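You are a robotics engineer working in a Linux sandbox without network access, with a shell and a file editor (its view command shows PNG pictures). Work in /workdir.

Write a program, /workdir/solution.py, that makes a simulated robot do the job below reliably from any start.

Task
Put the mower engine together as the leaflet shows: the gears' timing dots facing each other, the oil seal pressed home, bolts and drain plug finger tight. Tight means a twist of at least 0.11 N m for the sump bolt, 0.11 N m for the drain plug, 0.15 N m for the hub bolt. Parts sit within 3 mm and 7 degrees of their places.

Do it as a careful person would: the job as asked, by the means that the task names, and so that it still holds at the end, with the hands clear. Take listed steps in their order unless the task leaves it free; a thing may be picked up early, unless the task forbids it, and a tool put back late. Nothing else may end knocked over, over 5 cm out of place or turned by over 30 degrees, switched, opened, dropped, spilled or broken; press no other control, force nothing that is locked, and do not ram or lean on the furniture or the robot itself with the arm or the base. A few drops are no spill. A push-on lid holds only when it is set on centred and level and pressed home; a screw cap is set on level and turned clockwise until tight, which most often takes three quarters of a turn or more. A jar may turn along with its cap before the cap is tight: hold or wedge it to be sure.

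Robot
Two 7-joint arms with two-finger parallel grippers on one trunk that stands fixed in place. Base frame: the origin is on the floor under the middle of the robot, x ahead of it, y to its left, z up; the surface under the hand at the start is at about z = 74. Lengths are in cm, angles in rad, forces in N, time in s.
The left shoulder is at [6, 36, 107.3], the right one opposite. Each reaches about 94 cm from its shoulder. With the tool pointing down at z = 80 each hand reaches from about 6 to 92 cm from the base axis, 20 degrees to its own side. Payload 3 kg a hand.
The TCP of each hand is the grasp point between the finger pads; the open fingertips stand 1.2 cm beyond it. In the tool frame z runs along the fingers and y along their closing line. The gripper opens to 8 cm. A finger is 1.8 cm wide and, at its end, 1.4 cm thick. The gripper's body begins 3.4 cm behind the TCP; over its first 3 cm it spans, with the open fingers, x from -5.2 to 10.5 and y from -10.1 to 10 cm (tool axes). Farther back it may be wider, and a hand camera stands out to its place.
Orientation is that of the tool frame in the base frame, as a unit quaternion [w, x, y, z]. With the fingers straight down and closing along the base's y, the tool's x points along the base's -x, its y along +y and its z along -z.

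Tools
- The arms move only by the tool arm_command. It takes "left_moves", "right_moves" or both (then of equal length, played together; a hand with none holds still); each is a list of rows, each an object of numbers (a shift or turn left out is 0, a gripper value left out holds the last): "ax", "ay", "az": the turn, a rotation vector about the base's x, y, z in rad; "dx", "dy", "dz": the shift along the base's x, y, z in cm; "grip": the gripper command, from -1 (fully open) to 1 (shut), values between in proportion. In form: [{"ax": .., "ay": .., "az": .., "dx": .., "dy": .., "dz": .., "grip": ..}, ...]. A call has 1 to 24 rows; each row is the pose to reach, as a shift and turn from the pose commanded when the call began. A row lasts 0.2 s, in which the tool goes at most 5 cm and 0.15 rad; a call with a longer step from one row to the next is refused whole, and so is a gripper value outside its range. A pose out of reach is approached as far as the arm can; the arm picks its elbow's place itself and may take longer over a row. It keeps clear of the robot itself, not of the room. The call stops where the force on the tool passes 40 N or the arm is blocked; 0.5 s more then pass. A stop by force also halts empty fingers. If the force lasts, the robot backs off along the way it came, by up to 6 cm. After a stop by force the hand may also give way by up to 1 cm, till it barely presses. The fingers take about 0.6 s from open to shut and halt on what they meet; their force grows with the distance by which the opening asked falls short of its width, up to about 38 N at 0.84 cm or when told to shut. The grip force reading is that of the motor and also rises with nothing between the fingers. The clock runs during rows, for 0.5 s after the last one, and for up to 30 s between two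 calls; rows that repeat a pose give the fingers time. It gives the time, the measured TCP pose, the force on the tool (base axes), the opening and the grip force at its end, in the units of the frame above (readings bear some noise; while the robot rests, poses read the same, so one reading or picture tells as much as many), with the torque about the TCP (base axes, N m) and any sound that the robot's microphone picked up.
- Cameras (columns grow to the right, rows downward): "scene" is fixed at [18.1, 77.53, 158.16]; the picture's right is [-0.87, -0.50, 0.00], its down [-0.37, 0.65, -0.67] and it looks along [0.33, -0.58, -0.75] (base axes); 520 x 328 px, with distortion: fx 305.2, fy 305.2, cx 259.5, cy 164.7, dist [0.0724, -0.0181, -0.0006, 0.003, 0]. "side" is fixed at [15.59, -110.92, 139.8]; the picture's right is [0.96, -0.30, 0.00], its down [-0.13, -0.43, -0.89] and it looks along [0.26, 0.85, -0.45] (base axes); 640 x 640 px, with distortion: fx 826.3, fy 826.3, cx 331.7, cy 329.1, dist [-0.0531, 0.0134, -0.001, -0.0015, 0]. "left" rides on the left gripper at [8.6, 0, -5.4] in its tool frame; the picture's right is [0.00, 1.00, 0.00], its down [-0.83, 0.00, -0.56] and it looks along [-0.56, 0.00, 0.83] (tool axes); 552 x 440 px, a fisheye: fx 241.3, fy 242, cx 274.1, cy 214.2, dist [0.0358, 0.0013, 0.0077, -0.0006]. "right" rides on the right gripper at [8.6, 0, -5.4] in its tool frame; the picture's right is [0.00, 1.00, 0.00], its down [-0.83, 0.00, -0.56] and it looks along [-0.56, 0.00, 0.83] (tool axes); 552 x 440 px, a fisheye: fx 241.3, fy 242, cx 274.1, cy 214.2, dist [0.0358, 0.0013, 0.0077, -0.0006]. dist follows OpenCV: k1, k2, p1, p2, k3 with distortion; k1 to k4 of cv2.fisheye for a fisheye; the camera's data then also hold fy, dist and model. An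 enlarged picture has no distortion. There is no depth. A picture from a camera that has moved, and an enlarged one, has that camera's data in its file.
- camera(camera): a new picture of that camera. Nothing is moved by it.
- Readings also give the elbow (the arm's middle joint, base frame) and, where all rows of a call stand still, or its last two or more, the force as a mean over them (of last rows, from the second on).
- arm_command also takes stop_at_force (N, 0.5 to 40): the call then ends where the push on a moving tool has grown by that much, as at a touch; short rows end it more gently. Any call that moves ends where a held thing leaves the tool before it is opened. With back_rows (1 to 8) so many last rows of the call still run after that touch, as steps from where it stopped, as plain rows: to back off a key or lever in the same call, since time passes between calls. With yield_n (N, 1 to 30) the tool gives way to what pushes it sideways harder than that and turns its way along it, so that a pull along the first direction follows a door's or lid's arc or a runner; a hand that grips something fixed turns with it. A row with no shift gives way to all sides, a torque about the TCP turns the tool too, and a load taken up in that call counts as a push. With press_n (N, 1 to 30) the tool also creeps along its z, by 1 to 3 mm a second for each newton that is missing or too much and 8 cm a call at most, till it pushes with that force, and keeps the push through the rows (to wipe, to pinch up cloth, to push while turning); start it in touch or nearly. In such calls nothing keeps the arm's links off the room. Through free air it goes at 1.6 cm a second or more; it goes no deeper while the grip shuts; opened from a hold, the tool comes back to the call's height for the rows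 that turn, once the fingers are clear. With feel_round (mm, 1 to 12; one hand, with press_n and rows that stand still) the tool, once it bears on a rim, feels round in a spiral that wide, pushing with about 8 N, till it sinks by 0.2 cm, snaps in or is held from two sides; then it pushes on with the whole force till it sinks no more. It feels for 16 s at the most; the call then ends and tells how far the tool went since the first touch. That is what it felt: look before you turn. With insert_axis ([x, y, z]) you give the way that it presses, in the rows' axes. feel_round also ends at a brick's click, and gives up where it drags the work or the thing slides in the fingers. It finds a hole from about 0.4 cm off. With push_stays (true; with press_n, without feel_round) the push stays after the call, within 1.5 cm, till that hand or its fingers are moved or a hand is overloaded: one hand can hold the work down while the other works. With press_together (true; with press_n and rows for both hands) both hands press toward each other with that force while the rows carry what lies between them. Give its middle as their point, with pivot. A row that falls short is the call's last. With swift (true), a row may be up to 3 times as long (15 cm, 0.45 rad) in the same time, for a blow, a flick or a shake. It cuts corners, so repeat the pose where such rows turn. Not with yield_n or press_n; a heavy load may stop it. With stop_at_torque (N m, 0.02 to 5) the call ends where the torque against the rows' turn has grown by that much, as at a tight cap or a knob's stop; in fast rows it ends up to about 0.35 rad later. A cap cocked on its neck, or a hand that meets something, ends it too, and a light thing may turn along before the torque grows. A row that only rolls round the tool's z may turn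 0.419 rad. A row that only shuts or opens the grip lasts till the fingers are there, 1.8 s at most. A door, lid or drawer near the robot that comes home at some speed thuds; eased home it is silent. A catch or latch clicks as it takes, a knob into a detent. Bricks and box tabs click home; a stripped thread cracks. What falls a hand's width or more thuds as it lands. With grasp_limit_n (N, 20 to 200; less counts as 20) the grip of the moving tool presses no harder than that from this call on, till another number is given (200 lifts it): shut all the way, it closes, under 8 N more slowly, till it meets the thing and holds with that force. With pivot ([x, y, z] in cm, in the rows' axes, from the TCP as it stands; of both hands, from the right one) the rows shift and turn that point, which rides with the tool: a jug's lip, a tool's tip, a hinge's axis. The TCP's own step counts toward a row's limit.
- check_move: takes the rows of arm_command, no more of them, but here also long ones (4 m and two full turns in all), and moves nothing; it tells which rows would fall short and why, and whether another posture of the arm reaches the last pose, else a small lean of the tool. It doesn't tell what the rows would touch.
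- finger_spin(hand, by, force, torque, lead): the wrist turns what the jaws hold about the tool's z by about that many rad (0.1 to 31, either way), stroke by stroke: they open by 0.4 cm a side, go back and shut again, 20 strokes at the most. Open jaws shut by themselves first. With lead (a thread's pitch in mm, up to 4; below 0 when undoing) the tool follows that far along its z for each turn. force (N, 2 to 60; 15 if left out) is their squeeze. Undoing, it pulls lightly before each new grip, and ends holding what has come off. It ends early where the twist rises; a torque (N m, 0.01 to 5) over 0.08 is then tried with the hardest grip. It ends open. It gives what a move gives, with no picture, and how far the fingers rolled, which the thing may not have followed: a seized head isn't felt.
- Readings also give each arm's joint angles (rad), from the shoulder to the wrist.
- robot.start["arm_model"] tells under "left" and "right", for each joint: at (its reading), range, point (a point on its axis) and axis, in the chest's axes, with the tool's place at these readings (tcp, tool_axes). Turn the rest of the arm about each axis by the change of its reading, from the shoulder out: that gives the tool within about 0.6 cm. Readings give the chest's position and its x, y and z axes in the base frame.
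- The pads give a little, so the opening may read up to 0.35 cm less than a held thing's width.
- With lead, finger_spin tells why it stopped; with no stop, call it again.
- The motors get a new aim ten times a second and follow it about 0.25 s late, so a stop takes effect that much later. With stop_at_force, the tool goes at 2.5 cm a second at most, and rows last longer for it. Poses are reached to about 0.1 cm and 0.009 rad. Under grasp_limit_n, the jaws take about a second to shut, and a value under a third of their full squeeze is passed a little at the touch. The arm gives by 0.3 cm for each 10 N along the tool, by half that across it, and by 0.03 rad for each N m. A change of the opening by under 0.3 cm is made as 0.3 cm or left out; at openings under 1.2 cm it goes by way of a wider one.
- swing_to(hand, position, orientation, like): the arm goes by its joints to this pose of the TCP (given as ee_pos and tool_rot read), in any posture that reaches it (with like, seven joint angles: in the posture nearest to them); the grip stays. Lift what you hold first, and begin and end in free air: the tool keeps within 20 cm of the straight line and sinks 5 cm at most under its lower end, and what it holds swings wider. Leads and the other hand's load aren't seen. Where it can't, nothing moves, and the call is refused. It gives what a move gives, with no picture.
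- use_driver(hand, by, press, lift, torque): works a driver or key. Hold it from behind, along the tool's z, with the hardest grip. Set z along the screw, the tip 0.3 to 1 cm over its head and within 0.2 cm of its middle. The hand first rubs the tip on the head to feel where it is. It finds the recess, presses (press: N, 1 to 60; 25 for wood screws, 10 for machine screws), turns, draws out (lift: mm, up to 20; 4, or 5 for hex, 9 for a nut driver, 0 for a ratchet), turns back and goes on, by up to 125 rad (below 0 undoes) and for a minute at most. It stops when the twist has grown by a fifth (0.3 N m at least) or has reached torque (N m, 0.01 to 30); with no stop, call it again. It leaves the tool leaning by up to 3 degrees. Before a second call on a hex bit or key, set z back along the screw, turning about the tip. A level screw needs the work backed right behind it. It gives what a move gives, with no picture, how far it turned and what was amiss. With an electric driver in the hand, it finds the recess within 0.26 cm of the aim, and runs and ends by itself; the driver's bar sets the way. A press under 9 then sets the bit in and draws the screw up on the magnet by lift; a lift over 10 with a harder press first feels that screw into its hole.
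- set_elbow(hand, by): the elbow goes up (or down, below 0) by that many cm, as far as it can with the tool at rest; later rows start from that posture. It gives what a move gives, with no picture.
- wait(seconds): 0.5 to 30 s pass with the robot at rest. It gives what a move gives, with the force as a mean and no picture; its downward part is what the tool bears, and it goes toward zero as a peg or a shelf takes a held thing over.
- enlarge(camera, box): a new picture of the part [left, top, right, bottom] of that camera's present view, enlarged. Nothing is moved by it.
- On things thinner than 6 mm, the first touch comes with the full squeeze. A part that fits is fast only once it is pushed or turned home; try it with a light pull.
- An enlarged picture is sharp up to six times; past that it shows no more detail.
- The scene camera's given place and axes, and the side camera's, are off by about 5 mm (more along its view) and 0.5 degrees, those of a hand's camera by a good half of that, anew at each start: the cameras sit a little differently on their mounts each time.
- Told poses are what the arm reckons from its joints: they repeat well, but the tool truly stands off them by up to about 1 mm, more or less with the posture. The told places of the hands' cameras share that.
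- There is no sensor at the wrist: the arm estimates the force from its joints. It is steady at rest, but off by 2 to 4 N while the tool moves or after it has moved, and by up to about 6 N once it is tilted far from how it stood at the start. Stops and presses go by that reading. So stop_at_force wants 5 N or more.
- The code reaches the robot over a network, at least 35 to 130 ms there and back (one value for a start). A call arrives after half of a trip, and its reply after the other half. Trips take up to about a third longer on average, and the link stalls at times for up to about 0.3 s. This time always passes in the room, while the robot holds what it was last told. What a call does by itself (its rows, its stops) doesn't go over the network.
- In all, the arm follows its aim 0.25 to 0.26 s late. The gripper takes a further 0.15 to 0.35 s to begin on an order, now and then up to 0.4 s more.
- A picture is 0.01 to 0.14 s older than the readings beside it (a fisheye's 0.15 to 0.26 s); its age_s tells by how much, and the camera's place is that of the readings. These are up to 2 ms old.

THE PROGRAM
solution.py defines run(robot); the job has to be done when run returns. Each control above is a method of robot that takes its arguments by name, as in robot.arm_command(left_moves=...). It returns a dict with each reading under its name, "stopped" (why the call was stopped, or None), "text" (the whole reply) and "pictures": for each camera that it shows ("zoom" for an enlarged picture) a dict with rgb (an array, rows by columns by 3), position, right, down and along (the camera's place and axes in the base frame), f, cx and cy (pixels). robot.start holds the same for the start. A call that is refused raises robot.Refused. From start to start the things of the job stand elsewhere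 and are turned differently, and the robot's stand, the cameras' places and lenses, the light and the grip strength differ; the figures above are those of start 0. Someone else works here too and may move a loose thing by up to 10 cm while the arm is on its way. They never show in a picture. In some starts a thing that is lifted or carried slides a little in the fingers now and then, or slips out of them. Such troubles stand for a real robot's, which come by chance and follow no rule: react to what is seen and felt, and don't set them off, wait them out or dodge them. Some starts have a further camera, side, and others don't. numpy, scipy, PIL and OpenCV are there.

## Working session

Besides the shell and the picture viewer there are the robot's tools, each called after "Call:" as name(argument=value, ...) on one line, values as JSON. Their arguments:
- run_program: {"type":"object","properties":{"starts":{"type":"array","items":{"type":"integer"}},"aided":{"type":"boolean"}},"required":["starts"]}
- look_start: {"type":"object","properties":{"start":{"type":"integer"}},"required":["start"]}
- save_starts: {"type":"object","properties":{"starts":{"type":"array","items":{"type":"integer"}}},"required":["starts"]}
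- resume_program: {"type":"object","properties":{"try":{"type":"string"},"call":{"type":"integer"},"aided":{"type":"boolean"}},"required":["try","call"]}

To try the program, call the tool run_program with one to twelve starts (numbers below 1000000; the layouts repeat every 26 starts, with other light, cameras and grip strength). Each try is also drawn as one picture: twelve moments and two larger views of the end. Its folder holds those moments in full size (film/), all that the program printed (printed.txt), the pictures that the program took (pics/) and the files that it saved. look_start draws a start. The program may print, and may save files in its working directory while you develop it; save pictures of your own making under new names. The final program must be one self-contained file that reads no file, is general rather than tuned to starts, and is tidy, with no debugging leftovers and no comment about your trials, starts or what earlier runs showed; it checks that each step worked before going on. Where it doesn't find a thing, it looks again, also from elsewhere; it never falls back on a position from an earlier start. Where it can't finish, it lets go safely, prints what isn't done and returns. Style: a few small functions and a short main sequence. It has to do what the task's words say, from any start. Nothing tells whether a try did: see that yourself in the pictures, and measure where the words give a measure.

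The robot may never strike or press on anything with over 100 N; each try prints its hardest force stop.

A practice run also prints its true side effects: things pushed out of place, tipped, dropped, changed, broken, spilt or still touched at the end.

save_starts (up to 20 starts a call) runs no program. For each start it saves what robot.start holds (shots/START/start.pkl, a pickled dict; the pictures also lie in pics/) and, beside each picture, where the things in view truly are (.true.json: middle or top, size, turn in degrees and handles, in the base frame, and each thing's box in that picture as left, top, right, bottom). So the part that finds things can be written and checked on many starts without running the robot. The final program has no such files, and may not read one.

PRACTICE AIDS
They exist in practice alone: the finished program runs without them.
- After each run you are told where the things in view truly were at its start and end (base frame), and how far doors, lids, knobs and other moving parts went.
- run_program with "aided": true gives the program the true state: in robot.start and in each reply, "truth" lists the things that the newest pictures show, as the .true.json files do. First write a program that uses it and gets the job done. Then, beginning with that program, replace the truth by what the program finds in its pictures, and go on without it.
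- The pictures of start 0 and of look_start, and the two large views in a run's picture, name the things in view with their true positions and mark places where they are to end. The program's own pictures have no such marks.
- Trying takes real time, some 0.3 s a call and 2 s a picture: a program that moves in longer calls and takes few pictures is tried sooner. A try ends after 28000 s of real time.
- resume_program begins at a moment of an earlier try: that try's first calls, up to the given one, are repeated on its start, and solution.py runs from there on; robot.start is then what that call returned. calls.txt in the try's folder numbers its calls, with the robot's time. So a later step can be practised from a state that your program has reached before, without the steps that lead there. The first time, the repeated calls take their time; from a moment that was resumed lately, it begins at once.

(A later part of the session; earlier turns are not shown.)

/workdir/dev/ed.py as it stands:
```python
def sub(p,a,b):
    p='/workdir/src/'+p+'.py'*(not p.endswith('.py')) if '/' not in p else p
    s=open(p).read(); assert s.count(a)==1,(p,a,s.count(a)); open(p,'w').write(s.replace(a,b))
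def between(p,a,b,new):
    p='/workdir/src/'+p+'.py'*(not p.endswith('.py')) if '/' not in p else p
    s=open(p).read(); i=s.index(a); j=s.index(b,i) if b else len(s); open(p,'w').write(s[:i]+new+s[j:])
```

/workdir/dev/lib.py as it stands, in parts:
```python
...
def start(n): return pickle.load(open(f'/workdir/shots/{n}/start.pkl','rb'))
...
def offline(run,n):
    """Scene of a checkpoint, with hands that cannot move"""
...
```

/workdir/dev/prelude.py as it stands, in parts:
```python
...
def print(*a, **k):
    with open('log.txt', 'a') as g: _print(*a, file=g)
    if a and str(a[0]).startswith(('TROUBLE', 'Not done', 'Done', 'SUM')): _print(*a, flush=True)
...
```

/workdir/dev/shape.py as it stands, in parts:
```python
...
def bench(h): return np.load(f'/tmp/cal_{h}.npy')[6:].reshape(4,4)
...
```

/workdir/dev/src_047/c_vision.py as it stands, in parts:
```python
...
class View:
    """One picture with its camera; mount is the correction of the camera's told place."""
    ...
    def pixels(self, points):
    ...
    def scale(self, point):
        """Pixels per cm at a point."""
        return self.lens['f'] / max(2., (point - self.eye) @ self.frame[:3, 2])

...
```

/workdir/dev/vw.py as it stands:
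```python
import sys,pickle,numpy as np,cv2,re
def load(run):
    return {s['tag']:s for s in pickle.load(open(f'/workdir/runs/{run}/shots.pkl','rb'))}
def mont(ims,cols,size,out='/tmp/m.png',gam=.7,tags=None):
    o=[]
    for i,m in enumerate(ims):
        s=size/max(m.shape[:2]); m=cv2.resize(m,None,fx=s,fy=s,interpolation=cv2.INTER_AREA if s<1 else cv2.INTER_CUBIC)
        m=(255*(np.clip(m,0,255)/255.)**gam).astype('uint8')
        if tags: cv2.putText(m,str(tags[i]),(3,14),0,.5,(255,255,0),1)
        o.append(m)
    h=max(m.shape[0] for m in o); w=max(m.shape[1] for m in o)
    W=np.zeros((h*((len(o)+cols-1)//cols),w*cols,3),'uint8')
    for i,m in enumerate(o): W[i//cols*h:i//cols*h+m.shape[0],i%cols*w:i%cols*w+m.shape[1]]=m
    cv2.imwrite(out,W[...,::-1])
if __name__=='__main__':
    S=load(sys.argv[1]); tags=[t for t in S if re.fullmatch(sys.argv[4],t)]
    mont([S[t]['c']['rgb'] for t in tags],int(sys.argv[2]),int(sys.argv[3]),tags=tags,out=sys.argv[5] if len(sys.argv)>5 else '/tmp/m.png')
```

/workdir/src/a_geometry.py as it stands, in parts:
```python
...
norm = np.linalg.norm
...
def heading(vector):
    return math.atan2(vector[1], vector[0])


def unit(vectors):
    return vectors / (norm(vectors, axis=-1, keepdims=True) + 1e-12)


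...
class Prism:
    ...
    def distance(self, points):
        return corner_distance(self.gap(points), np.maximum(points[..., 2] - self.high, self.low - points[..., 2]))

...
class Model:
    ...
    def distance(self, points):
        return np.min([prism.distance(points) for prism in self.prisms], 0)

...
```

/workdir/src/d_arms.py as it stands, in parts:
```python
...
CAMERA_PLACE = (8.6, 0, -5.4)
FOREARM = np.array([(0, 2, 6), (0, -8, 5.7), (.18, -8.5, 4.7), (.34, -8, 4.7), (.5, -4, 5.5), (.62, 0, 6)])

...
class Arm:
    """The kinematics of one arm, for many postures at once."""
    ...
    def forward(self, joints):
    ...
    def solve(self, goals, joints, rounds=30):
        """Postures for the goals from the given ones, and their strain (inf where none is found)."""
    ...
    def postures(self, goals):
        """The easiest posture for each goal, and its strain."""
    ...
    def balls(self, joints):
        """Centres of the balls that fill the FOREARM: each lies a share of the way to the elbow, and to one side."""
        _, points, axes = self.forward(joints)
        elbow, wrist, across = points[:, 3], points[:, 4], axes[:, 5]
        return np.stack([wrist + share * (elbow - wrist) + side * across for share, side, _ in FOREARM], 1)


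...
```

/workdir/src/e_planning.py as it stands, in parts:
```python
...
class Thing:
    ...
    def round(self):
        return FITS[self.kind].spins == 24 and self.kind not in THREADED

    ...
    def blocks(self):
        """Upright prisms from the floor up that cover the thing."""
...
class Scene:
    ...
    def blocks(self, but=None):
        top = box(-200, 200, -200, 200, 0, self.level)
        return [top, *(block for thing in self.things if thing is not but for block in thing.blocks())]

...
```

```bash
cd /workdir; grep -E "^ +(359|1261) " runs/047_start14/log.txt | cut -c1-300; grep -B12 -m3 "leant on" runs/046_start38/log.txt | grep -E "swing|leant|>>" | cut -c1-330; sed -n 60,80p dev/lib.py; ls runs/047_start14 | grep state | tr '\n' ' '
```

```text
   359 t901 swing r   -> [12.27, -9.9, 33.95] side -50 tilt 0.4 F[-0.8, -0.4, -1.5] M[0.21, -0.03, -0.02] o7.99 g0.1 dq 0.04 q [0.192, 0.152, -0.045, 1.85, 0.014, 1.145, -2.131] w1
   1261 t2856 swing r   -> [22.08, 7.42, 33.99] side 171 tilt 29.9 F[0.4, 0.5, -0.9] M[0.01, -0.17, 0.04] o2.99 g0.1 dq 0.03 q [0.518, 0.387, -0.136, 1.67, -0.36, 0.67, 0.803] w2
>> nudge 1517 t3369 hub bolt@[21.0, 2.3, 0.8]/74 left cost 9.2 wNone o7.5 to [20.9, 0.0, 0.4]/74
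   1520 t3374 arm_c l 12x[-0.27, -3.88, 0.0, -0.0, 0.0, 0.0] {'stop_at_force': 10.0} -> [21.99, 8.8, 1.99] side 167 tilt 13.7 F[-2.3, 0.5, -0.5] M[-0.05, -0.27, -0.03] o7.5 g0.1 w1 the left forearm leant on something, up to 14 N stopped in row 3 (left hand): the arm was blocked (forearm on something outside); the commanded pose 
   1521 t3376 arm_c l 11x[-0.26, -3.45, -0.09, -0.0, 0.0, 0.0] {'stop_at_force': 10.0} -> [22.57, 8.59, 2.41] side 167 tilt 14.1 F[-1.1, 0.7, 0.1] M[-0.12, -0.16, -0.15] o7.5 g0.1 w2 the left forearm leant on something, up to 41 N hardest press of base, trunk or arm so far: 38 N stopped in row 6 (left hand): the arm was blocked 
   1522 t3377 arm_c l 3x[0.02, 0.3, -0.0, 0.0, 0.0, 0.0]  -> [22.48, 8.81, 2.39] side 167 tilt 14.1 F[-1.9, -0.1, 0.7] M[0.0, -0.28, -0.14] o7.5 g0.0 w1 the left forearm leant on something, up to 8 N hardest press of base, trunk or arm so far: 38 N
def offline(run,n):
    """Scene of a checkpoint, with hands that cannot move"""
    st=state(run,n); start=pickle.load(open(rundir(run)+'/start.pkl','rb')); r=_FakeRobot(start); readings=dict(start)
    hands=[Hand(r,k,readings) for k in ('left','right')]
    for h,m in zip(hands,st['mounts']): h.mount=m
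    scene=Scene(hands); scene.place_engine(st['bench']); scene.bare=st.get('bare')
    for kind,frame,seated,prisms in st['things'][2:]:
        t=Thing(kind,frame,LEAFLET if kind=='leaflet' else prisms and Model([Prism(*p,seen='') for p in prisms])); t.seated=seated; scene.things.append(t)
    return scene
def rel(scene,T): return inv(scene.bench)@T
def plan_map(scene,centre=(0,0),half=45,size=700,mark=None):
    """top view of the blocks in the bench frame, x up, y left"""
    im=np.full((size,size,3),40,'u1'); k=size/2/half; B=inv(scene.bench)
    px=lambda P:np.c_[size/2-(P[:,1]-centre[1])*k,size/2-(P[:,0]-centre[0])*k].round().astype('i4')
    bl=sorted(((b,t) for t in scene.things for b in t.blocks()),key=lambda p:p[0].high)
    for b,t in bl:
        P=hull(b.circles,24); P=carry(B,np.c_[P,np.zeros(len(P))]); h=b.high-scene.level
        c=(255,80,80) if t is mark else (200,0,200) if t.kind=='obstacle' else tuple([int(min(255,90+h*9))]*3)
        (cv2.polylines(im,[px(P)],True,c,2) if b.wall else cv2.fillPoly(im,[px(P)],c))
    for t in scene.things:
        if not t.seated and t.kind not in('case','racks'):
state_0087.pkl state_0119.pkl state_0148.pkl state_0180.pkl state_0213.pkl state_0272.pkl state_0337.pkl state_0408.pkl state_0466.pkl state_0498.pkl state_0548.pkl state_0581.pkl state_0609.pkl state_0638.pkl state_0669.pkl state_0702.pkl state_0754.pkl state_0806.pkl state_0890.pkl state_0973.pkl state_1050.pkl state_1128.pkl state_1172.pkl state_1259.pkl state_1306.pkl state_1360.pkl state_1372.pkl state_1399.pkl state_1450.pkl state_1482.pkl state_1511.pkl state_1580.pkl 
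```

```bash
cd /workdir; grep -E "^ +15(0[0-9]|1[0-9]) .*swing" runs/046_start38/log.txt | tail -1 | cut -c1-300; cat > dev/t_fa.py <<'EOF'
from lib import *
def case(run,n,name,q,p,side,tilt=None):
    scene=offline(run,n); hand=scene.hands[name=='right']; q=np.array([q])
    tool=hand.arm.forward(q)[0]; tool[0,:3,3]=scene.bench[:3,3]+p
    print(run,n,'side',np.degrees(heading(tool[0,:3,0])))
    j=q
    for z in np.linspace(33,p[2],12):
        t=tool.copy(); t[0,2,3]=scene.level+z; j,s=hand.arm.solve(t,j,10)
    low,_=hand.arm.postures(tool)
    for lab,jj in (('descended',j),('planned',low)):
        b=hand.arm.balls(jj)[0]; print(lab,jj[0])
        for ball,(sh,sd,r) in zip(b,FOREARM):
            ds=[(bl.distance(ball[None])[0]-r,t.kind,round(bl.high-scene.level,1)) for t in scene.things for bl in t.blocks()]
            print('   ',sh,sd,r,ball-scene.bench[:3,3],[(round(float(d),1),k,h) for d,k,h in sorted(ds)[:2]])
        _,pts,ax=hand.arm.forward(jj); print('  elbow',pts[0,3]-scene.bench[:3,3],'wrist',pts[0,4]-scene.bench[:3,3],'j7',pts[0,6]-scene.bench[:3,3],'across',ax[0,5])
        cr=scene.bench[:3,3]+(0,0,18.15); e,w=pts[0,3],pts[0,4]; u=unit(e-w); d=cr-w; print('  crank top in forearm frame: along',d@u,'across',d@ax[0,5],'third',d@np.cross(u,ax[0,5]), 'len',norm(e-w))
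case('047_start14',337,'right',[0.192, 0.152, -0.045, 1.85, 0.014, 1.145, -2.131],(12.37,-9.88,1.42),-50)
case('047_start14',1259,'right',[0.518, 0.387, -0.136, 1.67, -0.36, 0.67, 0.803],(23.01,7.95,5.03),171)
EOF
dev/r dev/t_fa.py
```

```text
   1510 t3360 swing l   -> [17.28, 10.58, 34.03] side 166 tilt 13.5 F[-0.8, 0.8, 0.3] M[-0.05, -0.07, -0.13] o8.0 g0.1 dq 0.02 q [0.305, 0.628, 0.01, 1.197, -0.101, 1.094, 0.112] w2
047_start14 337 side -49.76535248108242
descended [ 0.152  0.686 -0.003  1.979  0.016  0.482 -2.137]
    0.0 2.0 6.0 [ 3.502 -9.198 22.181] [(3.7, 'case', np.float64(18.0)), (3.8, 'case', np.float64(18.2))]
    0.0 -8.0 5.7 [  4.86  -19.105  22.122] [(13.4, 'case', np.float64(18.0)), (13.5, 'case', np.float64(18.2))]
    0.18 -8.5 4.7 [  0.485 -20.268  27.578] [(16.7, 'case', np.float64(18.0)), (16.8, 'case', np.float64(18.2))]
    0.34 -8.0 4.7 [ -3.532 -20.366  32.434] [(19.6, 'case', np.float64(18.0)), (19.6, 'case', np.float64(18.2))]
    0.5 -4.0 5.5 [ -8.025 -16.997  37.311] [(20.7, 'case', np.float64(18.2)), (20.7, 'case', np.float64(18.0))]
    0.62 0.0 6.0 [-11.53  -13.48   40.974] [(22.3, 'case', np.float64(18.2)), (22.4, 'case', np.float64(18.0))]
  elbow [-20.909 -14.89   52.5  ] wrist [  3.773 -11.179  22.169] j7 [12.43 -9.93 11.42] across [-0.136  0.991  0.006]
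  crank top in forearm frame: along -1.7886040802207608 across 11.563994116234998 third 4.311841239518186 len 39.27985400809244
planned [ 0.163  0.686 -0.013  1.979  0.03   0.482 -2.146]
    0.0 2.0 6.0 [ 3.509 -9.116 22.182] [(3.6, 'case', np.float64(18.0)), (3.7, 'case', np.float64(18.2))]
    0.0 -8.0 5.7 [  4.777 -19.035  22.123] [(13.3, 'case', np.float64(18.0)), (13.4, 'case', np.float64(18.2))]
    0.18 -8.5 4.7 [  0.394 -20.178  27.579] [(16.7, 'case', np.float64(18.0)), (16.7, 'case', np.float64(18.2))]
    0.34 -8.0 4.7 [ -3.622 -20.257  32.434] [(19.5, 'case', np.float64(18.0)), (19.6, 'case', np.float64(18.2))]
    0.5 -4.0 5.5 [ -8.081 -16.864  37.311] [(20.6, 'case', np.float64(18.2)), (20.6, 'case', np.float64(18.0))]
    0.62 0.0 6.0 [-11.552 -13.328  40.974] [(22.3, 'case', np.float64(18.2)), (22.3, 'case', np.float64(18.0))]
  elbow [-20.939 -14.693  52.498] wrist [  3.763 -11.099  22.17 ] j7 [12.43 -9.93 11.42] across [-0.127  0.992  0.006]
  crank top in forearm frame: along -1.753209497018704 across 11.462812589251259 third 4.392938950251035 len 39.27985400809246
047_start14 1259 side 170.6719268671719
descended [ 0.571  0.902 -0.25   1.627 -0.479  0.218  1.068]
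    0.0 2.0 6.0 [ 6.588  3.814 19.974] [(0.8, 'case', np.float64(18.0)), (0.9, 'case', np.float64(18.2))]
    0.0 -8.0 5.7 [13.298 -2.172 24.351] [(8.2, 'case', np.float64(18.0)), (8.3, 'case', np.float64(18.2))]
    0.18 -8.5 4.7 [ 8.448 -3.755 29.202] [(9.1, 'case', np.float64(18.2)), (9.2, 'case', np.float64(18.0))]
    0.34 -8.0 4.7 [ 3.504 -4.596 33.101] [(11.0, 'case', np.float64(18.2)), (11.1, 'case', np.float64(18.0))]
    0.5 -4.0 5.5 [-3.789 -3.342 35.468] [(12.3, 'case', np.float64(18.2)), (12.4, 'case', np.float64(18.0))]
    0.62 0.0 6.0 [-9.929 -1.803 36.806] [(14.8, 'case', np.float64(18.2)), (14.8, 'case', np.float64(18.0))]
  elbow [-20.875  -4.511  46.586] wrist [ 7.93   2.616 20.85 ] j7 [18.084  8.762 13.694] across [-0.671  0.599 -0.438]
  crank top in forearm frame: along 4.521261876098856 across 4.935699356961444 third 5.984232443198857 len 39.27985400809244
planned [ 0.582  0.904 -0.261  1.629 -0.454  0.214  1.051]
    0.0 2.0 6.0 [ 6.51   3.927 19.919] [(0.8, 'case', np.float64(18.0)), (0.9, 'case', np.float64(18.2))]
    0.0 -8.0 5.7 [13.127 -2.189 24.255] [(8.0, 'case', np.float64(18.0)), (8.1, 'case', np.float64(18.2))]
    0.18 -8.5 4.7 [ 8.272 -3.754 29.11 ] [(8.9, 'case', np.float64(18.2)), (9.0, 'case', np.float64(18.0))]
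    0.34 -8.0 4.7 [ 3.331 -4.568 33.015] [(10.9, 'case', np.float64(18.2)), (11.0, 'case', np.float64(18.0))]
    0.5 -4.0 5.5 [-3.926 -3.241 35.403] [(12.2, 'case', np.float64(18.2)), (12.4, 'case', np.float64(18.0))]
    0.62 0.0 6.0 [-10.03   -1.634  36.761] [(14.8, 'case', np.float64(18.2)), (14.8, 'case', np.float64(18.0))]
  elbow [-20.979  -4.292  46.551] wrist [ 7.834  2.704 20.787] j7 [18.084  8.762 13.694] across [-0.662  0.612 -0.434]
  crank top in forearm frame: along 4.498264384204333 across 4.672925499720597 third 6.065151532314046 len 39.27985400809244
```

```bash
cd /workdir; ls runs/046_start38 | grep state | tail -3; cat >> dev/t_fa.py <<'EOF'
print('=======')
case('046_start38',int(sorted(glob.glob('/workdir/runs/046_start38/state_*'))[-1][-8:-4]),'left',[0.305, 0.628, 0.01, 1.197, -0.101, 1.094, 0.112],(21.99, 8.8, 1.99),167)
s=start(0); print(s['arm_model']['left']['axis'], s['arm_model']['right']['axis'], s['arm_model']['left']['range'])
EOF
dev/r dev/t_fa.py | sed -n '/=======/,$p'
```

```text
state_1649.pkl
state_1706.pkl
state_1752.pkl
=======
046_start38 1752 side 166.00282898528053
descended [ 0.325  1.304 -0.027  0.828 -0.084  0.787  0.137]
    0.0 2.0 6.0 [ 9.824 13.643 20.381] [(4.4, 'sump bolt', np.float64(12.2)), (5.0, 'sump bolt', np.float64(11.4))]
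    0.0 -8.0 5.7 [ 6.296  4.337 19.412] [(-0.6, 'hub', np.float64(18.8)), (-0.5, 'hub', np.float64(18.9))]
    0.18 -8.5 4.7 [-0.209  5.885 21.784] [(-0.3, 'hub', np.float64(18.8)), (-0.3, 'hub', np.float64(18.9))]
    0.34 -8.0 4.7 [-5.657  8.141 23.985] [(4.3, 'hub', np.float64(18.8)), (4.3, 'hub', np.float64(18.9))]
    0.5 -4.0 5.5 [-9.871 13.654 26.525] [(10.1, 'sump bolt', np.float64(12.2)), (10.7, 'hub', np.float64(18.8))]
    0.62 0.0 6.0 [-12.678  18.719  28.527] [(14.1, 'sump bolt', np.float64(12.2)), (14.8, 'sump bolt', np.float64(11.4))]
  elbow [-26.037  22.97   33.638] wrist [ 9.119 11.782 20.187] j7 [19.624  8.685 11.705] across [0.353 0.931 0.097]
  crank top in forearm frame: along 4.108767328477157 across -14.379581818015042 third 2.1107320316220397 len 39.26862921889807
planned [ 0.316  1.304 -0.009  0.828 -0.107  0.788  0.145]
    0.0 2.0 6.0 [ 9.864 13.703 20.391] [(4.5, 'sump bolt', np.float64(12.2)), (5.0, 'sump bolt', np.float64(11.4))]
    0.0 -8.0 5.7 [ 6.263  4.426 19.405] [(-0.6, 'hub', np.float64(18.8)), (-0.5, 'hub', np.float64(18.9))]
    0.18 -8.5 4.7 [-0.241  5.99  21.775] [(-0.2, 'hub', np.float64(18.8)), (-0.2, 'hub', np.float64(18.9))]
    0.34 -8.0 4.7 [-5.683  8.256 23.975] [(4.3, 'hub', np.float64(18.8)), (4.4, 'hub', np.float64(18.9))]
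    0.5 -4.0 5.5 [-9.864 13.769 26.521] [(10.1, 'sump bolt', np.float64(12.2)), (10.8, 'hub', np.float64(18.8))]
    0.62 0.0 6.0 [-12.64   18.831  28.529] [(14.1, 'sump bolt', np.float64(12.2)), (14.8, 'sump bolt', np.float64(11.4))]
  elbow [-25.991  23.112  33.637] wrist [ 9.144 11.848 20.194] j7 [19.624  8.685 11.705] across [0.36  0.928 0.099]
  crank top in forearm frame: along 4.083058789203735 across -14.485289504859596 third 2.0462681450875486 len 39.26862921889806
[[0.0, 0.0, -1.0], [0.2095, 0.9778, 0.0], [-0.0648, 0.0139, -0.9978], [0.2986, 0.9544, -0.0061], [-0.8771, 0.2769, 0.3926], [0.3011, 0.9536, 0.0], [0.0, 0.0, 1.0]] [[0.0, 0.0, 1.0], [-0.202, 0.9794, 0.0], [-0.2714, -0.056, 0.9608], [-0.3353, 0.9413, -0.0399], [0.8607, 0.2888, -0.4193], [-0.318, 0.9481, 0.0004], [-0.0005, 0.0002, -1.0]] [[-2.86234, 2.86234], [-1.72788, 1.72788], [-2.86234, 2.86234], [0.10472, 3.03687], [-2.86234, 2.86234], [-0.57596, 3.12414], [-3.64774, 2.07694]]
```

View /workdir/start0/pics/000_side.png

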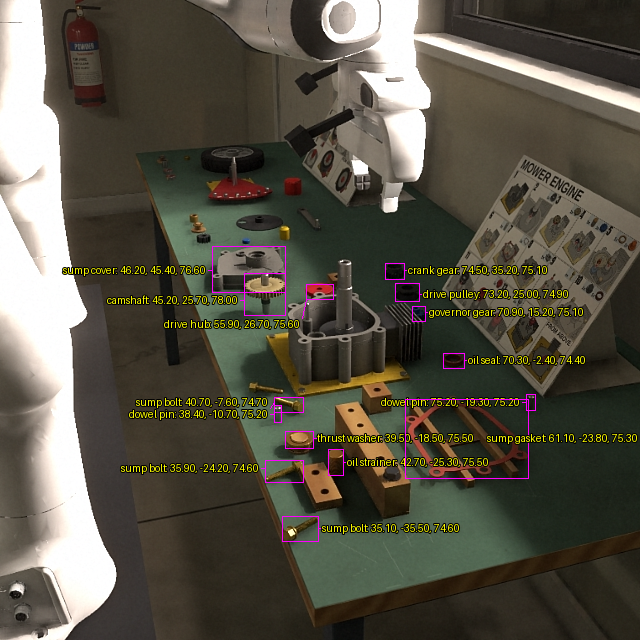

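```bash
cd /workdir; cat > dev/t_fa2.py <<'EOF'
from lib import *
ims=[]
for n in (0,3):
  s=start(n)
  for cam in ('scene','side'):
    if cam not in s['pictures']: continue
    v=View(s['pictures'][cam],np.zeros(6)); im=cv2.resize(v.rgb,None,fx=1.5,fy=1.5)
    for name in ('left','right'):
        arm=Arm(s,name); q=np.array([s[name+'_joint angles']]); _,pts,ax=arm.forward(q)
        for sg,col in ((1,(255,0,0)),(-1,(0,0,255))):
            for sh,sd,r in FOREARM:
                c=pts[0,4]+sh*(pts[0,3]-pts[0,4])+sg*sd*ax[0,5]
                p=v.pixels(c[None])[0]*1.5
                if abs(p).max()<3000: cv2.circle(im,tuple(p.astype(int).tolist()),int(r*v.scale(c)*1.5),col,1)
    ims.append(cv2.resize(im,(780,int(780*im.shape[0]/im.shape[1])))[:492])
cv2.imwrite('/tmp/m.png',np.vstack([np.hstack(ims[:2]),np.hstack((ims[2:]+[0*ims[0]])[:2])])[...,::-1])
EOF
dev/r dev/t_fa2.py
```

```text
(no output)
```

View /tmp/m.png

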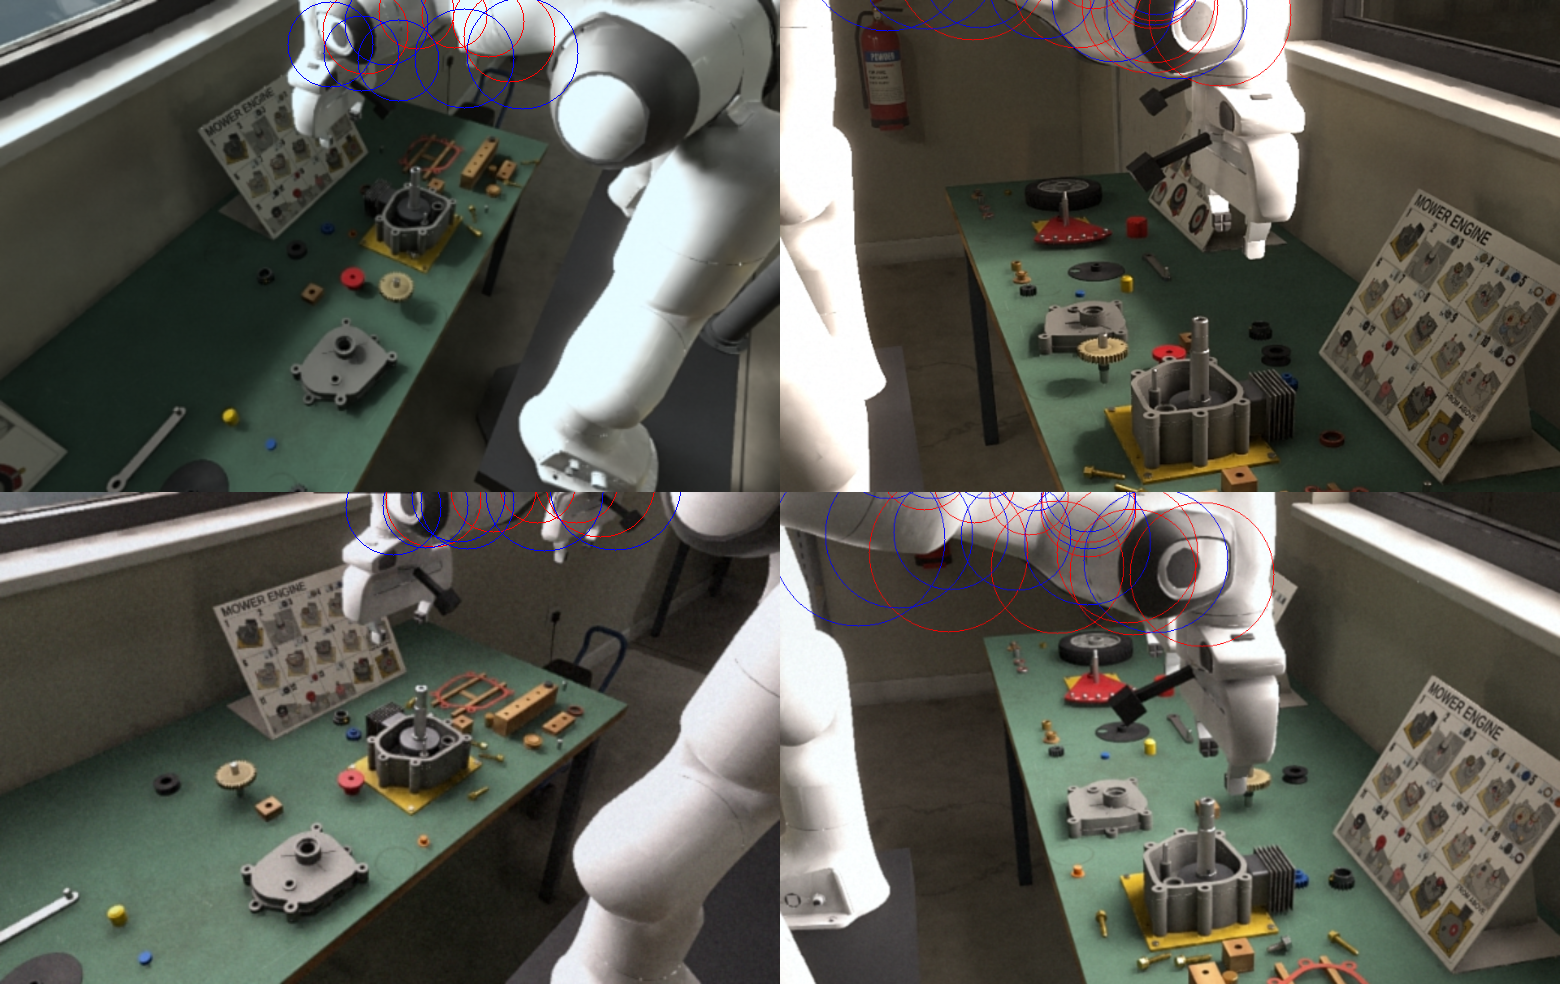

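```bash
cd /workdir; dev/e <<'EOF'
from ed import *
sub('d_arms',"elbow, wrist, across = points[:, 3], points[:, 4], axes[:, 5]","elbow, wrist, across = points[:, 3], points[:, 4], axes[:, 5] * np.sign(self.shoulder[1])")
sub('d_arms',"[(0, 2, 6), (0, -8, 5.7),","[(0, 2, 6), (.06, -3.5, 5.6), (0, -8, 5.7),")
sub('d_arms',"each lies a share of the way to the elbow, and to one side.","each lies a share of the way to the elbow, and outwards.")
EOF
dev/lg 047_start19 1180 1250 . 215 | grep -v "fit_" | sed -E 's/ o[0-9.]+ g/ g/; s/arm_c //' | head -90
```

```text
>> install 1181 t2668 drain plug
>> approach 1181 t2668 drain plug@[-5.9,-37.3,4.7] left cost 1.6 w1.7 o2.6 to [-3.0,5.8,11.2]/0
 1182 t2671 l 6x[0.0,0.0,6.99] -> [-10.69,-13.71,34.03] side 120 tilt 0.1 F[0.6,0.5,0.4] g0.1 w1
 1183 t2675 swing l -> [-5.92,-37.31,34.09] side -24 tilt 0.3 F[-0.3,0.8,-1.4] g0.0 dq 0.01 w2
 1184 t2676 l 2x[0.0,0.0,0.0] g8.0 -> [-5.93,-37.3,34.11] side -24 tilt 0.3 F[-0.2,0.8,-1.6] g0.0 w0
 1186 t2678 l 7x[-0.03,0.02,-16.53] -> [-5.98,-37.25,17.62] side -24 tilt 0.3 F[0.3,0.3,-0.5] g0.1 w1
 1188 t2680 l 4x[-0.03,-0.01,-6.47,0.0,0.0,-0.09] -> [-6.01,-37.3,11.12] side -30 tilt 0.3 F[0.0,0.9,0.0] g0.0 w1
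 1189 t2681 l 4x[0.0,0.0,-1.08] {'saf': 10.0} -> [-6.0,-37.3,10.02] side -30 tilt 0.3 F[-0.1,0.2,-0.7] g0.1 w1
>> pick 1190 t2681 drain plug@[-5.9,-37.3,4.7] left cost 1.6 w1.7 o2.6 to [-3.0,5.8,11.2]/0
 1191 t2683 l 2x[0.0,0.0,0.0] g2.6 -> [-6.01,-37.3,10.03] side -30 tilt 0.3 F[0.1,0.1,-0.8] g0.1 w1
 1192 t2685 l 9x[0.03,0.01,-3.5] {'saf': 10.0} -> [-6.0,-37.27,6.54] side -30 tilt 0.3 F[-1.2,0.0,0.6] g0.1 w1
 1193 t2687 l 2x[0.0,0.0,0.0] g0.0 {'grasp_limit_n': 200} -> [-6.0,-37.27,6.54] side -30 tilt 0.3 F[-1.3,-0.1,0.5] g39.9 w1
>> insert 1193 t2687 left cost 1.6 w1.7 o2.6 to [-3.0,5.8,11.2]/0
 1194 t2690 l 6x[0.0,0.0,3.17] {'saf': 30} -> [-5.97,-37.28,9.67] side -30 tilt 0.3 F[-0.2,-0.6,-1.1] g40.1 w2
 1195 t2695 l 14x[2.13,4.56,0.0,0.0,-0.0,0.56] {'saf': 16} -> [-3.87,-32.76,9.67] side 2 tilt 0.2 F[-0.6,-0.9,-0.4] g40.6 w3
 1196 t2698 l 14x[1.73,4.61,0.0,0.0,-0.01,0.56] {'saf': 16} -> [-2.1,-28.06,9.7] side 34 tilt 0.6 F[-1.1,0.9,-1.4] g40.1 w3
 1197 t2701 l 14x[1.3,4.73,0.0,0.0,-0.01,0.56] {'saf': 16} -> [-0.84,-23.34,9.68] side 66 tilt 0.8 F[-0.7,-0.2,-0.5] g40.0 w3
 1198 t2705 l 14x[0.86,4.8,1.03,-0.0,-0.01,0.56] {'saf': 16} -> [0.07,-18.59,10.72] side 98 tilt 0.8 F[-1.5,-0.1,-0.5] g39.7 w3
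 1199 t2708 l 14x[0.4,4.81,4.33,-0.0,-0.01,0.56] {'saf': 16} -> [0.48,-13.79,15.03] side 130 tilt 0.9 F[0.0,0.1,-0.9] g40.1 w3
 1200 t2712 l 14x[0.43,0.92,1.63,-0.0,-0.01,0.56] {'saf': 16} -> [0.88,-12.82,16.65] side 163 tilt 1.0 F[-1.0,0.2,-0.6] g40.3 w3
 1201 t2715 l 14x[0.18,0.03,0.0,-0.0,-0.01,0.56] {'saf': 16} -> [1.06,-12.77,16.67] side -165 tilt 1.1 F[1.1,0.8,-0.7] g40.5 w3
 1202 t2718 l 14x[-2.55,-0.14,0.0,-0.0,-0.0,0.56] {'saf': 16} -> [-1.51,-12.93,16.66] side -133 tilt 0.7 F[0.0,0.0,-0.5] g39.0 w3
 1203 t2723 l 6x[-7.78,2.55,-1.98,-0.0,-0.0,0.16] {'saf': 16} -> [-9.31,-10.39,14.67] side -124 tilt 0.6 F[-0.6,1.2,-0.4] g39.4 w3
 1204 t2727 l 6x[-5.64,7.32,0.0,-0.0,-0.0,0.06] {'saf': 16} -> [-14.92,-3.06,14.68] side -121 tilt 0.5 F[-0.3,0.7,-1.2] g40.3 w4
 1205 t2732 l 5x[-0.8,7.78,-3.73,-0.0,-0.0,0.04] {'saf': 16} -> [-15.71,4.68,10.95] side -118 tilt 0.5 F[-1.1,-0.9,-0.5] g39.9 w4
 1206 t2736 l 5x[3.89,7.78,-0.06,-0.0,-0.0,0.1] {'saf': 16} -> [-11.82,12.44,10.88] side -112 tilt 0.6 F[-0.2,0.7,-1.0] g40.0 w3
 1207 t2740 l 10x[4.61,1.14,6.2,-0.0,-0.0,0.4] {'saf': 16} -> [-7.21,13.59,17.08] side -90 tilt 0.5 F[-0.7,0.4,-0.5] g39.6 w3
 1208 t2745 l 5x[4.15,-7.78,0.0] {'saf': 16} -> [-3.05,5.85,17.09] side -90 tilt 0.4 F[-0.5,0.4,0.1] g40.1 w3
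 1209 t2746 l 4x[0.0,0.0,-1.77] {'saf': 10.0} -> [-3.05,5.84,15.3] side -90 tilt 0.4 F[-0.5,0.1,-0.3] g40.0 w1
 1213 t2748 l 3x[0.11,-0.15,-0.29] {'saf': 16} -> [-2.95,5.73,15.04] side -90 tilt 0.4 F[-0.6,0.6,-0.6] g39.7 w1
 1214 t2750 l 6x[0.0,0.0,-0.8] {'saf': 10} -> [-2.95,5.76,14.3] side -90 tilt 0.5 F[-0.9,-0.3,-1.3] g40.1 w7
 1215 t2751 l 2x[0.0,0.0,0.0] g2.5 -> [-2.9,5.67,14.28] side -90 tilt 0.5 F[-0.5,-0.9,-0.7] g0.2 w5
 1216 t2754 l 8x[0.07,-0.06,2.53] -> [-2.87,5.6,16.78] side -90 tilt 0.5 F[-0.2,0.4,-0.3] g0.2 w1
>> gauge 1216 t2754 drain plug@[-3.0,5.8,12.3] 1.50
GAUGE drain plug -0.07 z 11.13 share 0.79
CHECKPOINT 1218 {'after': ['drain plug']}
>> tighten 1218 t2754 drain plug@[-3.0,5.8,12.2]
 1219 t2757 l 9x[0.0,0.0,17.31] -> [-2.92,5.68,34.09] side -90 tilt 0.5 F[-0.7,-1.2,0.0] g0.0 w2
 1220 t2760 swing l -> [-3.04,5.79,34.08] side -90 tilt 0.3 F[0.0,0.2,0.0] g0.1 dq 0.32 w2
 1221 t2762 l 7x[0.0,0.0,-17.49] g2.9 -> [-3.06,5.86,16.57] side -90 tilt 0.2 F[-1.1,-0.5,-0.2] g0.1 w1
 1224 t2765 l 7x[0.06,-0.06,-2.5] {'saf': 10.0} -> [-2.96,5.79,14.11] side -90 tilt 0.2 F[-1.6,-0.3,-0.6] g0.1 w1
 1225 t2766 l 3x[0.0,0.0,0.0] g0.0 {'grasp_limit_n': 200} -> [-2.99,5.79,14.11] side -90 tilt 0.2 F[-2.6,-0.6,-0.4] g40.1 w5
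 1226 t2767 l 2x[0.0,0.0,0.0,0.0,0.0,-0.7] -> [-2.94,5.88,14.09] side -128 tilt 1.6 F[2.6,1.9,0.7] g39.7 w7
 1227 t2770 l 5x[-0.04,-0.09,-0.01,0.03,-0.01,0.67] g0.0 {'grasp_limit_n': 200} -> [-3.02,5.66,14.13] side -92 tilt 1.6 F[0.1,0.0,0.6] g40.1 w13
 1228 t2771 l 2x[0.0,0.0,0.0,0.0,0.02,-0.7] -> [-2.79,6.04,14.13] side -130 tilt 1.4 F[7.1,5.7,0.4] g40.0 w7
 1229 t2774 l 5x[-0.19,-0.25,-0.07,-0.0,-0.02,0.69] g0.0 {'grasp_limit_n': 200} -> [-3.05,5.49,14.06] side -92 tilt 2.0 F[3.4,-0.2,0.3] g39.4 w8
 1230 t2775 l 2x[0.0,0.0,0.0,0.01,0.02,-0.7] -> [-2.84,5.98,14.07] side -129 tilt 1.5 F[12.0,12.9,-0.5] g40.0 w6
 1231 t2777 l 5x[-0.14,-0.19,-0.02,0.0,-0.03,0.67] g0.0 {'grasp_limit_n': 200} -> [-3.07,5.27,14.08] side -94 tilt 2.7 F[8.4,-1.0,-1.0] g39.9 w9
 1232 t2778 l 2x[0.0,0.0,0.0,0.01,0.03,-0.7] -> [-2.79,6.02,14.09] side -129 tilt 1.9 F[17.3,15.8,-0.1] g40.1 w9
 1233 t2781 l 5x[-0.19,-0.23,-0.06,-0.0,-0.03,0.68] g0.0 {'grasp_limit_n': 200} -> [-3.11,4.67,14.11] side -95 tilt 3.0 F[13.1,-5.2,-0.8] g40.3 w16
 1234 t2782 l 2x[0.0,0.0,0.0,0.02,0.03,-0.7] -> [-2.78,6.03,14.17] side -129 tilt 1.6 F[22.7,22.4,-0.1] g39.9 w7
 1235 t2785 l 5x[-0.2,-0.24,-0.16,-0.01,-0.03,0.68] g0.0 {'grasp_limit_n': 200} -> [-3.82,4.18,13.83] side -96 tilt 2.8 F[-1.5,-12.1,1.1] g28.8 w15
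 1236 t2786 l 2x[0.0,0.0,0.0,0.0,0.03,-0.7] -> [-3.81,4.54,13.83] side -117 tilt 10.5 F[-19.5,6.9,-5.8] g29.4 w7
 1237 t2788 l 8x[-0.0,-0.0,-0.0,0.02,0.02,0.16] g0.0 -> [-2.72,5.4,14.29] side -126 tilt 3.9 F[-0.2,0.8,-1.0] g0.1 w13 stopped in row 2 (left hand): the force on the tool passed its limit at 49 N 
 1238 t2789 l 2x[0.0,0.0,0.0] g2.7 -> [-2.67,5.5,14.27] side -127 tilt 3.4 F[1.1,2.3,-2.4] g0.0 w1
TWIST -0.22
 1239 t2791 l 8x[0.0,0.0,0.0,-0.01,-0.0,-0.14] g0.0 -> [-2.78,5.96,14.16] side -132 tilt 5.8 F[-0.9,9.9,-1.6] g39.8 w11
 1240 t2793 l 2x[0.0,0.0,0.0] g2.7 -> [-2.45,6.02,14.16] side -133 tilt 3.8 F[7.8,11.3,-4.6] g0.0 w5
TWIST 1.07
 1241 t2795 l 5x[-0.53,-0.23,-0.16,0.04,-0.05,0.76] g0.0 {'grasp_limit_n': 200} -> [-3.01,5.19,14.17] side -92 tilt 0.7 F[5.4,0.5,0.4] g40.1 w7
 1242 t2796 l 2x[0.0,0.0,0.0,0.01,0.01,-0.7] -> [-2.91,5.9,14.17] side -128 tilt 1.8 F[10.0,13.6,0.0] g39.8 w7
 1243 t2799 l 5x[-0.07,-0.11,-0.18,0.02,-0.02,0.67] g0.0 {'grasp_limit_n': 200} -> [-3.05,5.06,13.96] side -93 tilt 2.5 F[5.9,0.2,-0.2] g40.3 w10
 1244 t2800 l 2x[0.0,0.0,0.0,0.01,0.03,-0.7] -> [-2.86,5.93,14.0] side -128 tilt 2.2 F[15.9,16.8,-0.7] g40.3 w8
 1245 t2801 l 2x[0.0,0.0,0.0] g2.9 -> [-2.64,6.08,13.99] side -130 tilt 1.8 F[20.6,19.5,-2.1] g0.0 w5
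 1246 t2802 l 5x[0.0,0.0,2.0] -> [-2.94,6.19,14.65] side -129 tilt 3.1 F[0.1,0.2,-0.1] g0.1 w1 stopped in row 4 (left hand): the force on the tool passed its limit at 49 N 
>> gauge 1246 t2802 drain plug@[-3.0,5.8,12.1] 0.80
GAUGE drain plug -0.05 z 10.95 share 0.68
 1249 t2804 l 4x[0.01,-0.02,-0.72] {'saf': 10.0} -> [-2.88,6.21,14.07] side -129 tilt 2.8 F[2.2,3.5,0.3] g0.1 w1
 1250 t2806 l 5x[-0.07,-0.36,0.0,-0.03,-0.05,0.68] g0.0 {'grasp_limit_n': 200} -> [-2.99,5.78,14.0] side -91 tilt 0.5 F[-1.0,0.2,-0.7] g39.9 w5
```

```bash
cd /workdir; cat runs/04[5-7]*/log.txt | grep -E "^ +[0-9]+ t" | sed -E 's/.* w[0-9]+ ?//' | grep -v "^$" | sed -E 's/hardest press of base, trunk or arm so far: [0-9]+ N ?//; s/-?[0-9]+(\.[0-9]+)?/#/g; s/(left|right)/H/g' | sort | uniq -c | sort -rn | cut -c1-330 | head -40
```

```text
    389 
    273 stopped in row # (H hand): the torque grew by the amount asked; the commanded pose is now the measured one
    256 stopped in row # (H hand): the force on the tool changed by as much as was asked; the commanded pose now lies on the row's line, as far along as the tool got
     53 H hand out of reach, approached as far as the arm can: row # (row #: the arm is stretched; short by # cm and # rad)
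     12 heard: snap
     11 the H forearm leant on something, up to # N stopped in row # (H hand): the arm was blocked (forearm on something outside); the commanded pose is now the measured one
     11 stopped in row # (H hand): the force on the tool passed its limit at # N (the readings are from after the stop); the commanded pose is now the measured one
      9 stopped in row # (H hand): the held thing H the tool; the commanded pose is now the measured one
      8 H hand out of reach, approached as far as the arm can: row # (row #: the arm is stretched; short by # cm and # rad) 
      5 the H forearm leant on something, up to # N 
      4 the H forearm leant on something, up to # N
      4 heard: thud stopped in row # (H hand): the held thing H the tool; the commanded pose is now the measured one
      4 H hand out of reach, approached as far as the arm can: row # (row #: the arm would meet the other arm; short by # cm and # rad)
      3 heard: thud
      2 stopped (H hand): the force on the tool passed its limit at # N (the readings are from after the stop); the commanded pose is now the measured one
      1 heard: thud, thud
      1 heard: thud stopped (H hand): the held thing H the tool; the commanded pose is now the measured one
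      1 heard: snap stopped in row # (H hand): the force on the tool changed by as much as was asked; the commanded pose now lies on the row's line, as far along as the tool got
      1 heard: snap 
```

```bash
cd /workdir; for s in 13 14 15 16 17 18 19; do echo -n "$s: "; awk '/>> tighten/{n=0; k=$5" "$6} /arm_c/ && / [0-9]x\[.*, -[0-9]\.[0-9]+\] +->/ && k && n<1 {match($0,/-[0-9]\.[0-9]+\] +->/); printf "%s %s %s; ", substr(k,1,5), $4, substr($0,RSTART,5); n++; k=""}' runs/047_start$s/log.txt; echo; done; sed -n '/^def close/,/^def /p;/^def rotation_between/,/^def /p;/^def turned/,/^def /p;/^def part_way/,/^def /p' src/a_geometry.py | grep -v "^$"
```

```text
13: sump  r -2.09; sump  l -2.09; sump  l -1.75; sump  l -0.0]; sump  l -0.0]; sump  l -0.0]; sump  l -0.0]; 
14: sump  r -2.09; sump  l -2.09; sump  l -1.75; sump  l -2.09; drain r -1.75; hub b r -2.09; 
15: 
16: sump  r -2.09; sump  l -2.09; sump  l -1.75; sump  l -2.09; drain r -1.75; hub b l -2.09; 
17: sump  r -2.09; sump  l -2.09; sump  l -1.75; sump  l -2.09; sump  l -0.0]; sump  l -0.01; sump  l -0.01; sump  l -0.0]; sump  l -0.0]; 
18: sump  r -2.09; sump  l -2.09; sump  l -1.75; sump  l -2.09; drain r -1.75; hub b l -2.09; 
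19: sump  r -2.09; sump  l -2.09; sump  l -1.75; sump  l -2.09; drain l -0.7]; hub b l -2.09; 
def turned(frame, vector, centre):
    """The frame turned by a rotation vector about a point."""
    rotation = turn(vector)
    return pose(centre + rotation @ (frame[:3, 3] - centre), rotation @ frame[:3, :3])
def carry(frame, points):
def rotation_between(start, end):
    return Rotation.from_matrix(end[:3, :3] @ start[:3, :3].T).as_rotvec()
def close(one, other, distance, angle):
def close(one, other, distance, angle):
    return norm((one - other)[:3, 3]) < distance and norm(rotation_between(one, other)) < angle
def part_way(start, end, share):
def part_way(start, end, share):
    return shifted(turned(start, share * rotation_between(start, end), start[:3, 3]), share * (end - start)[:3, 3])
def heading(vector):
```

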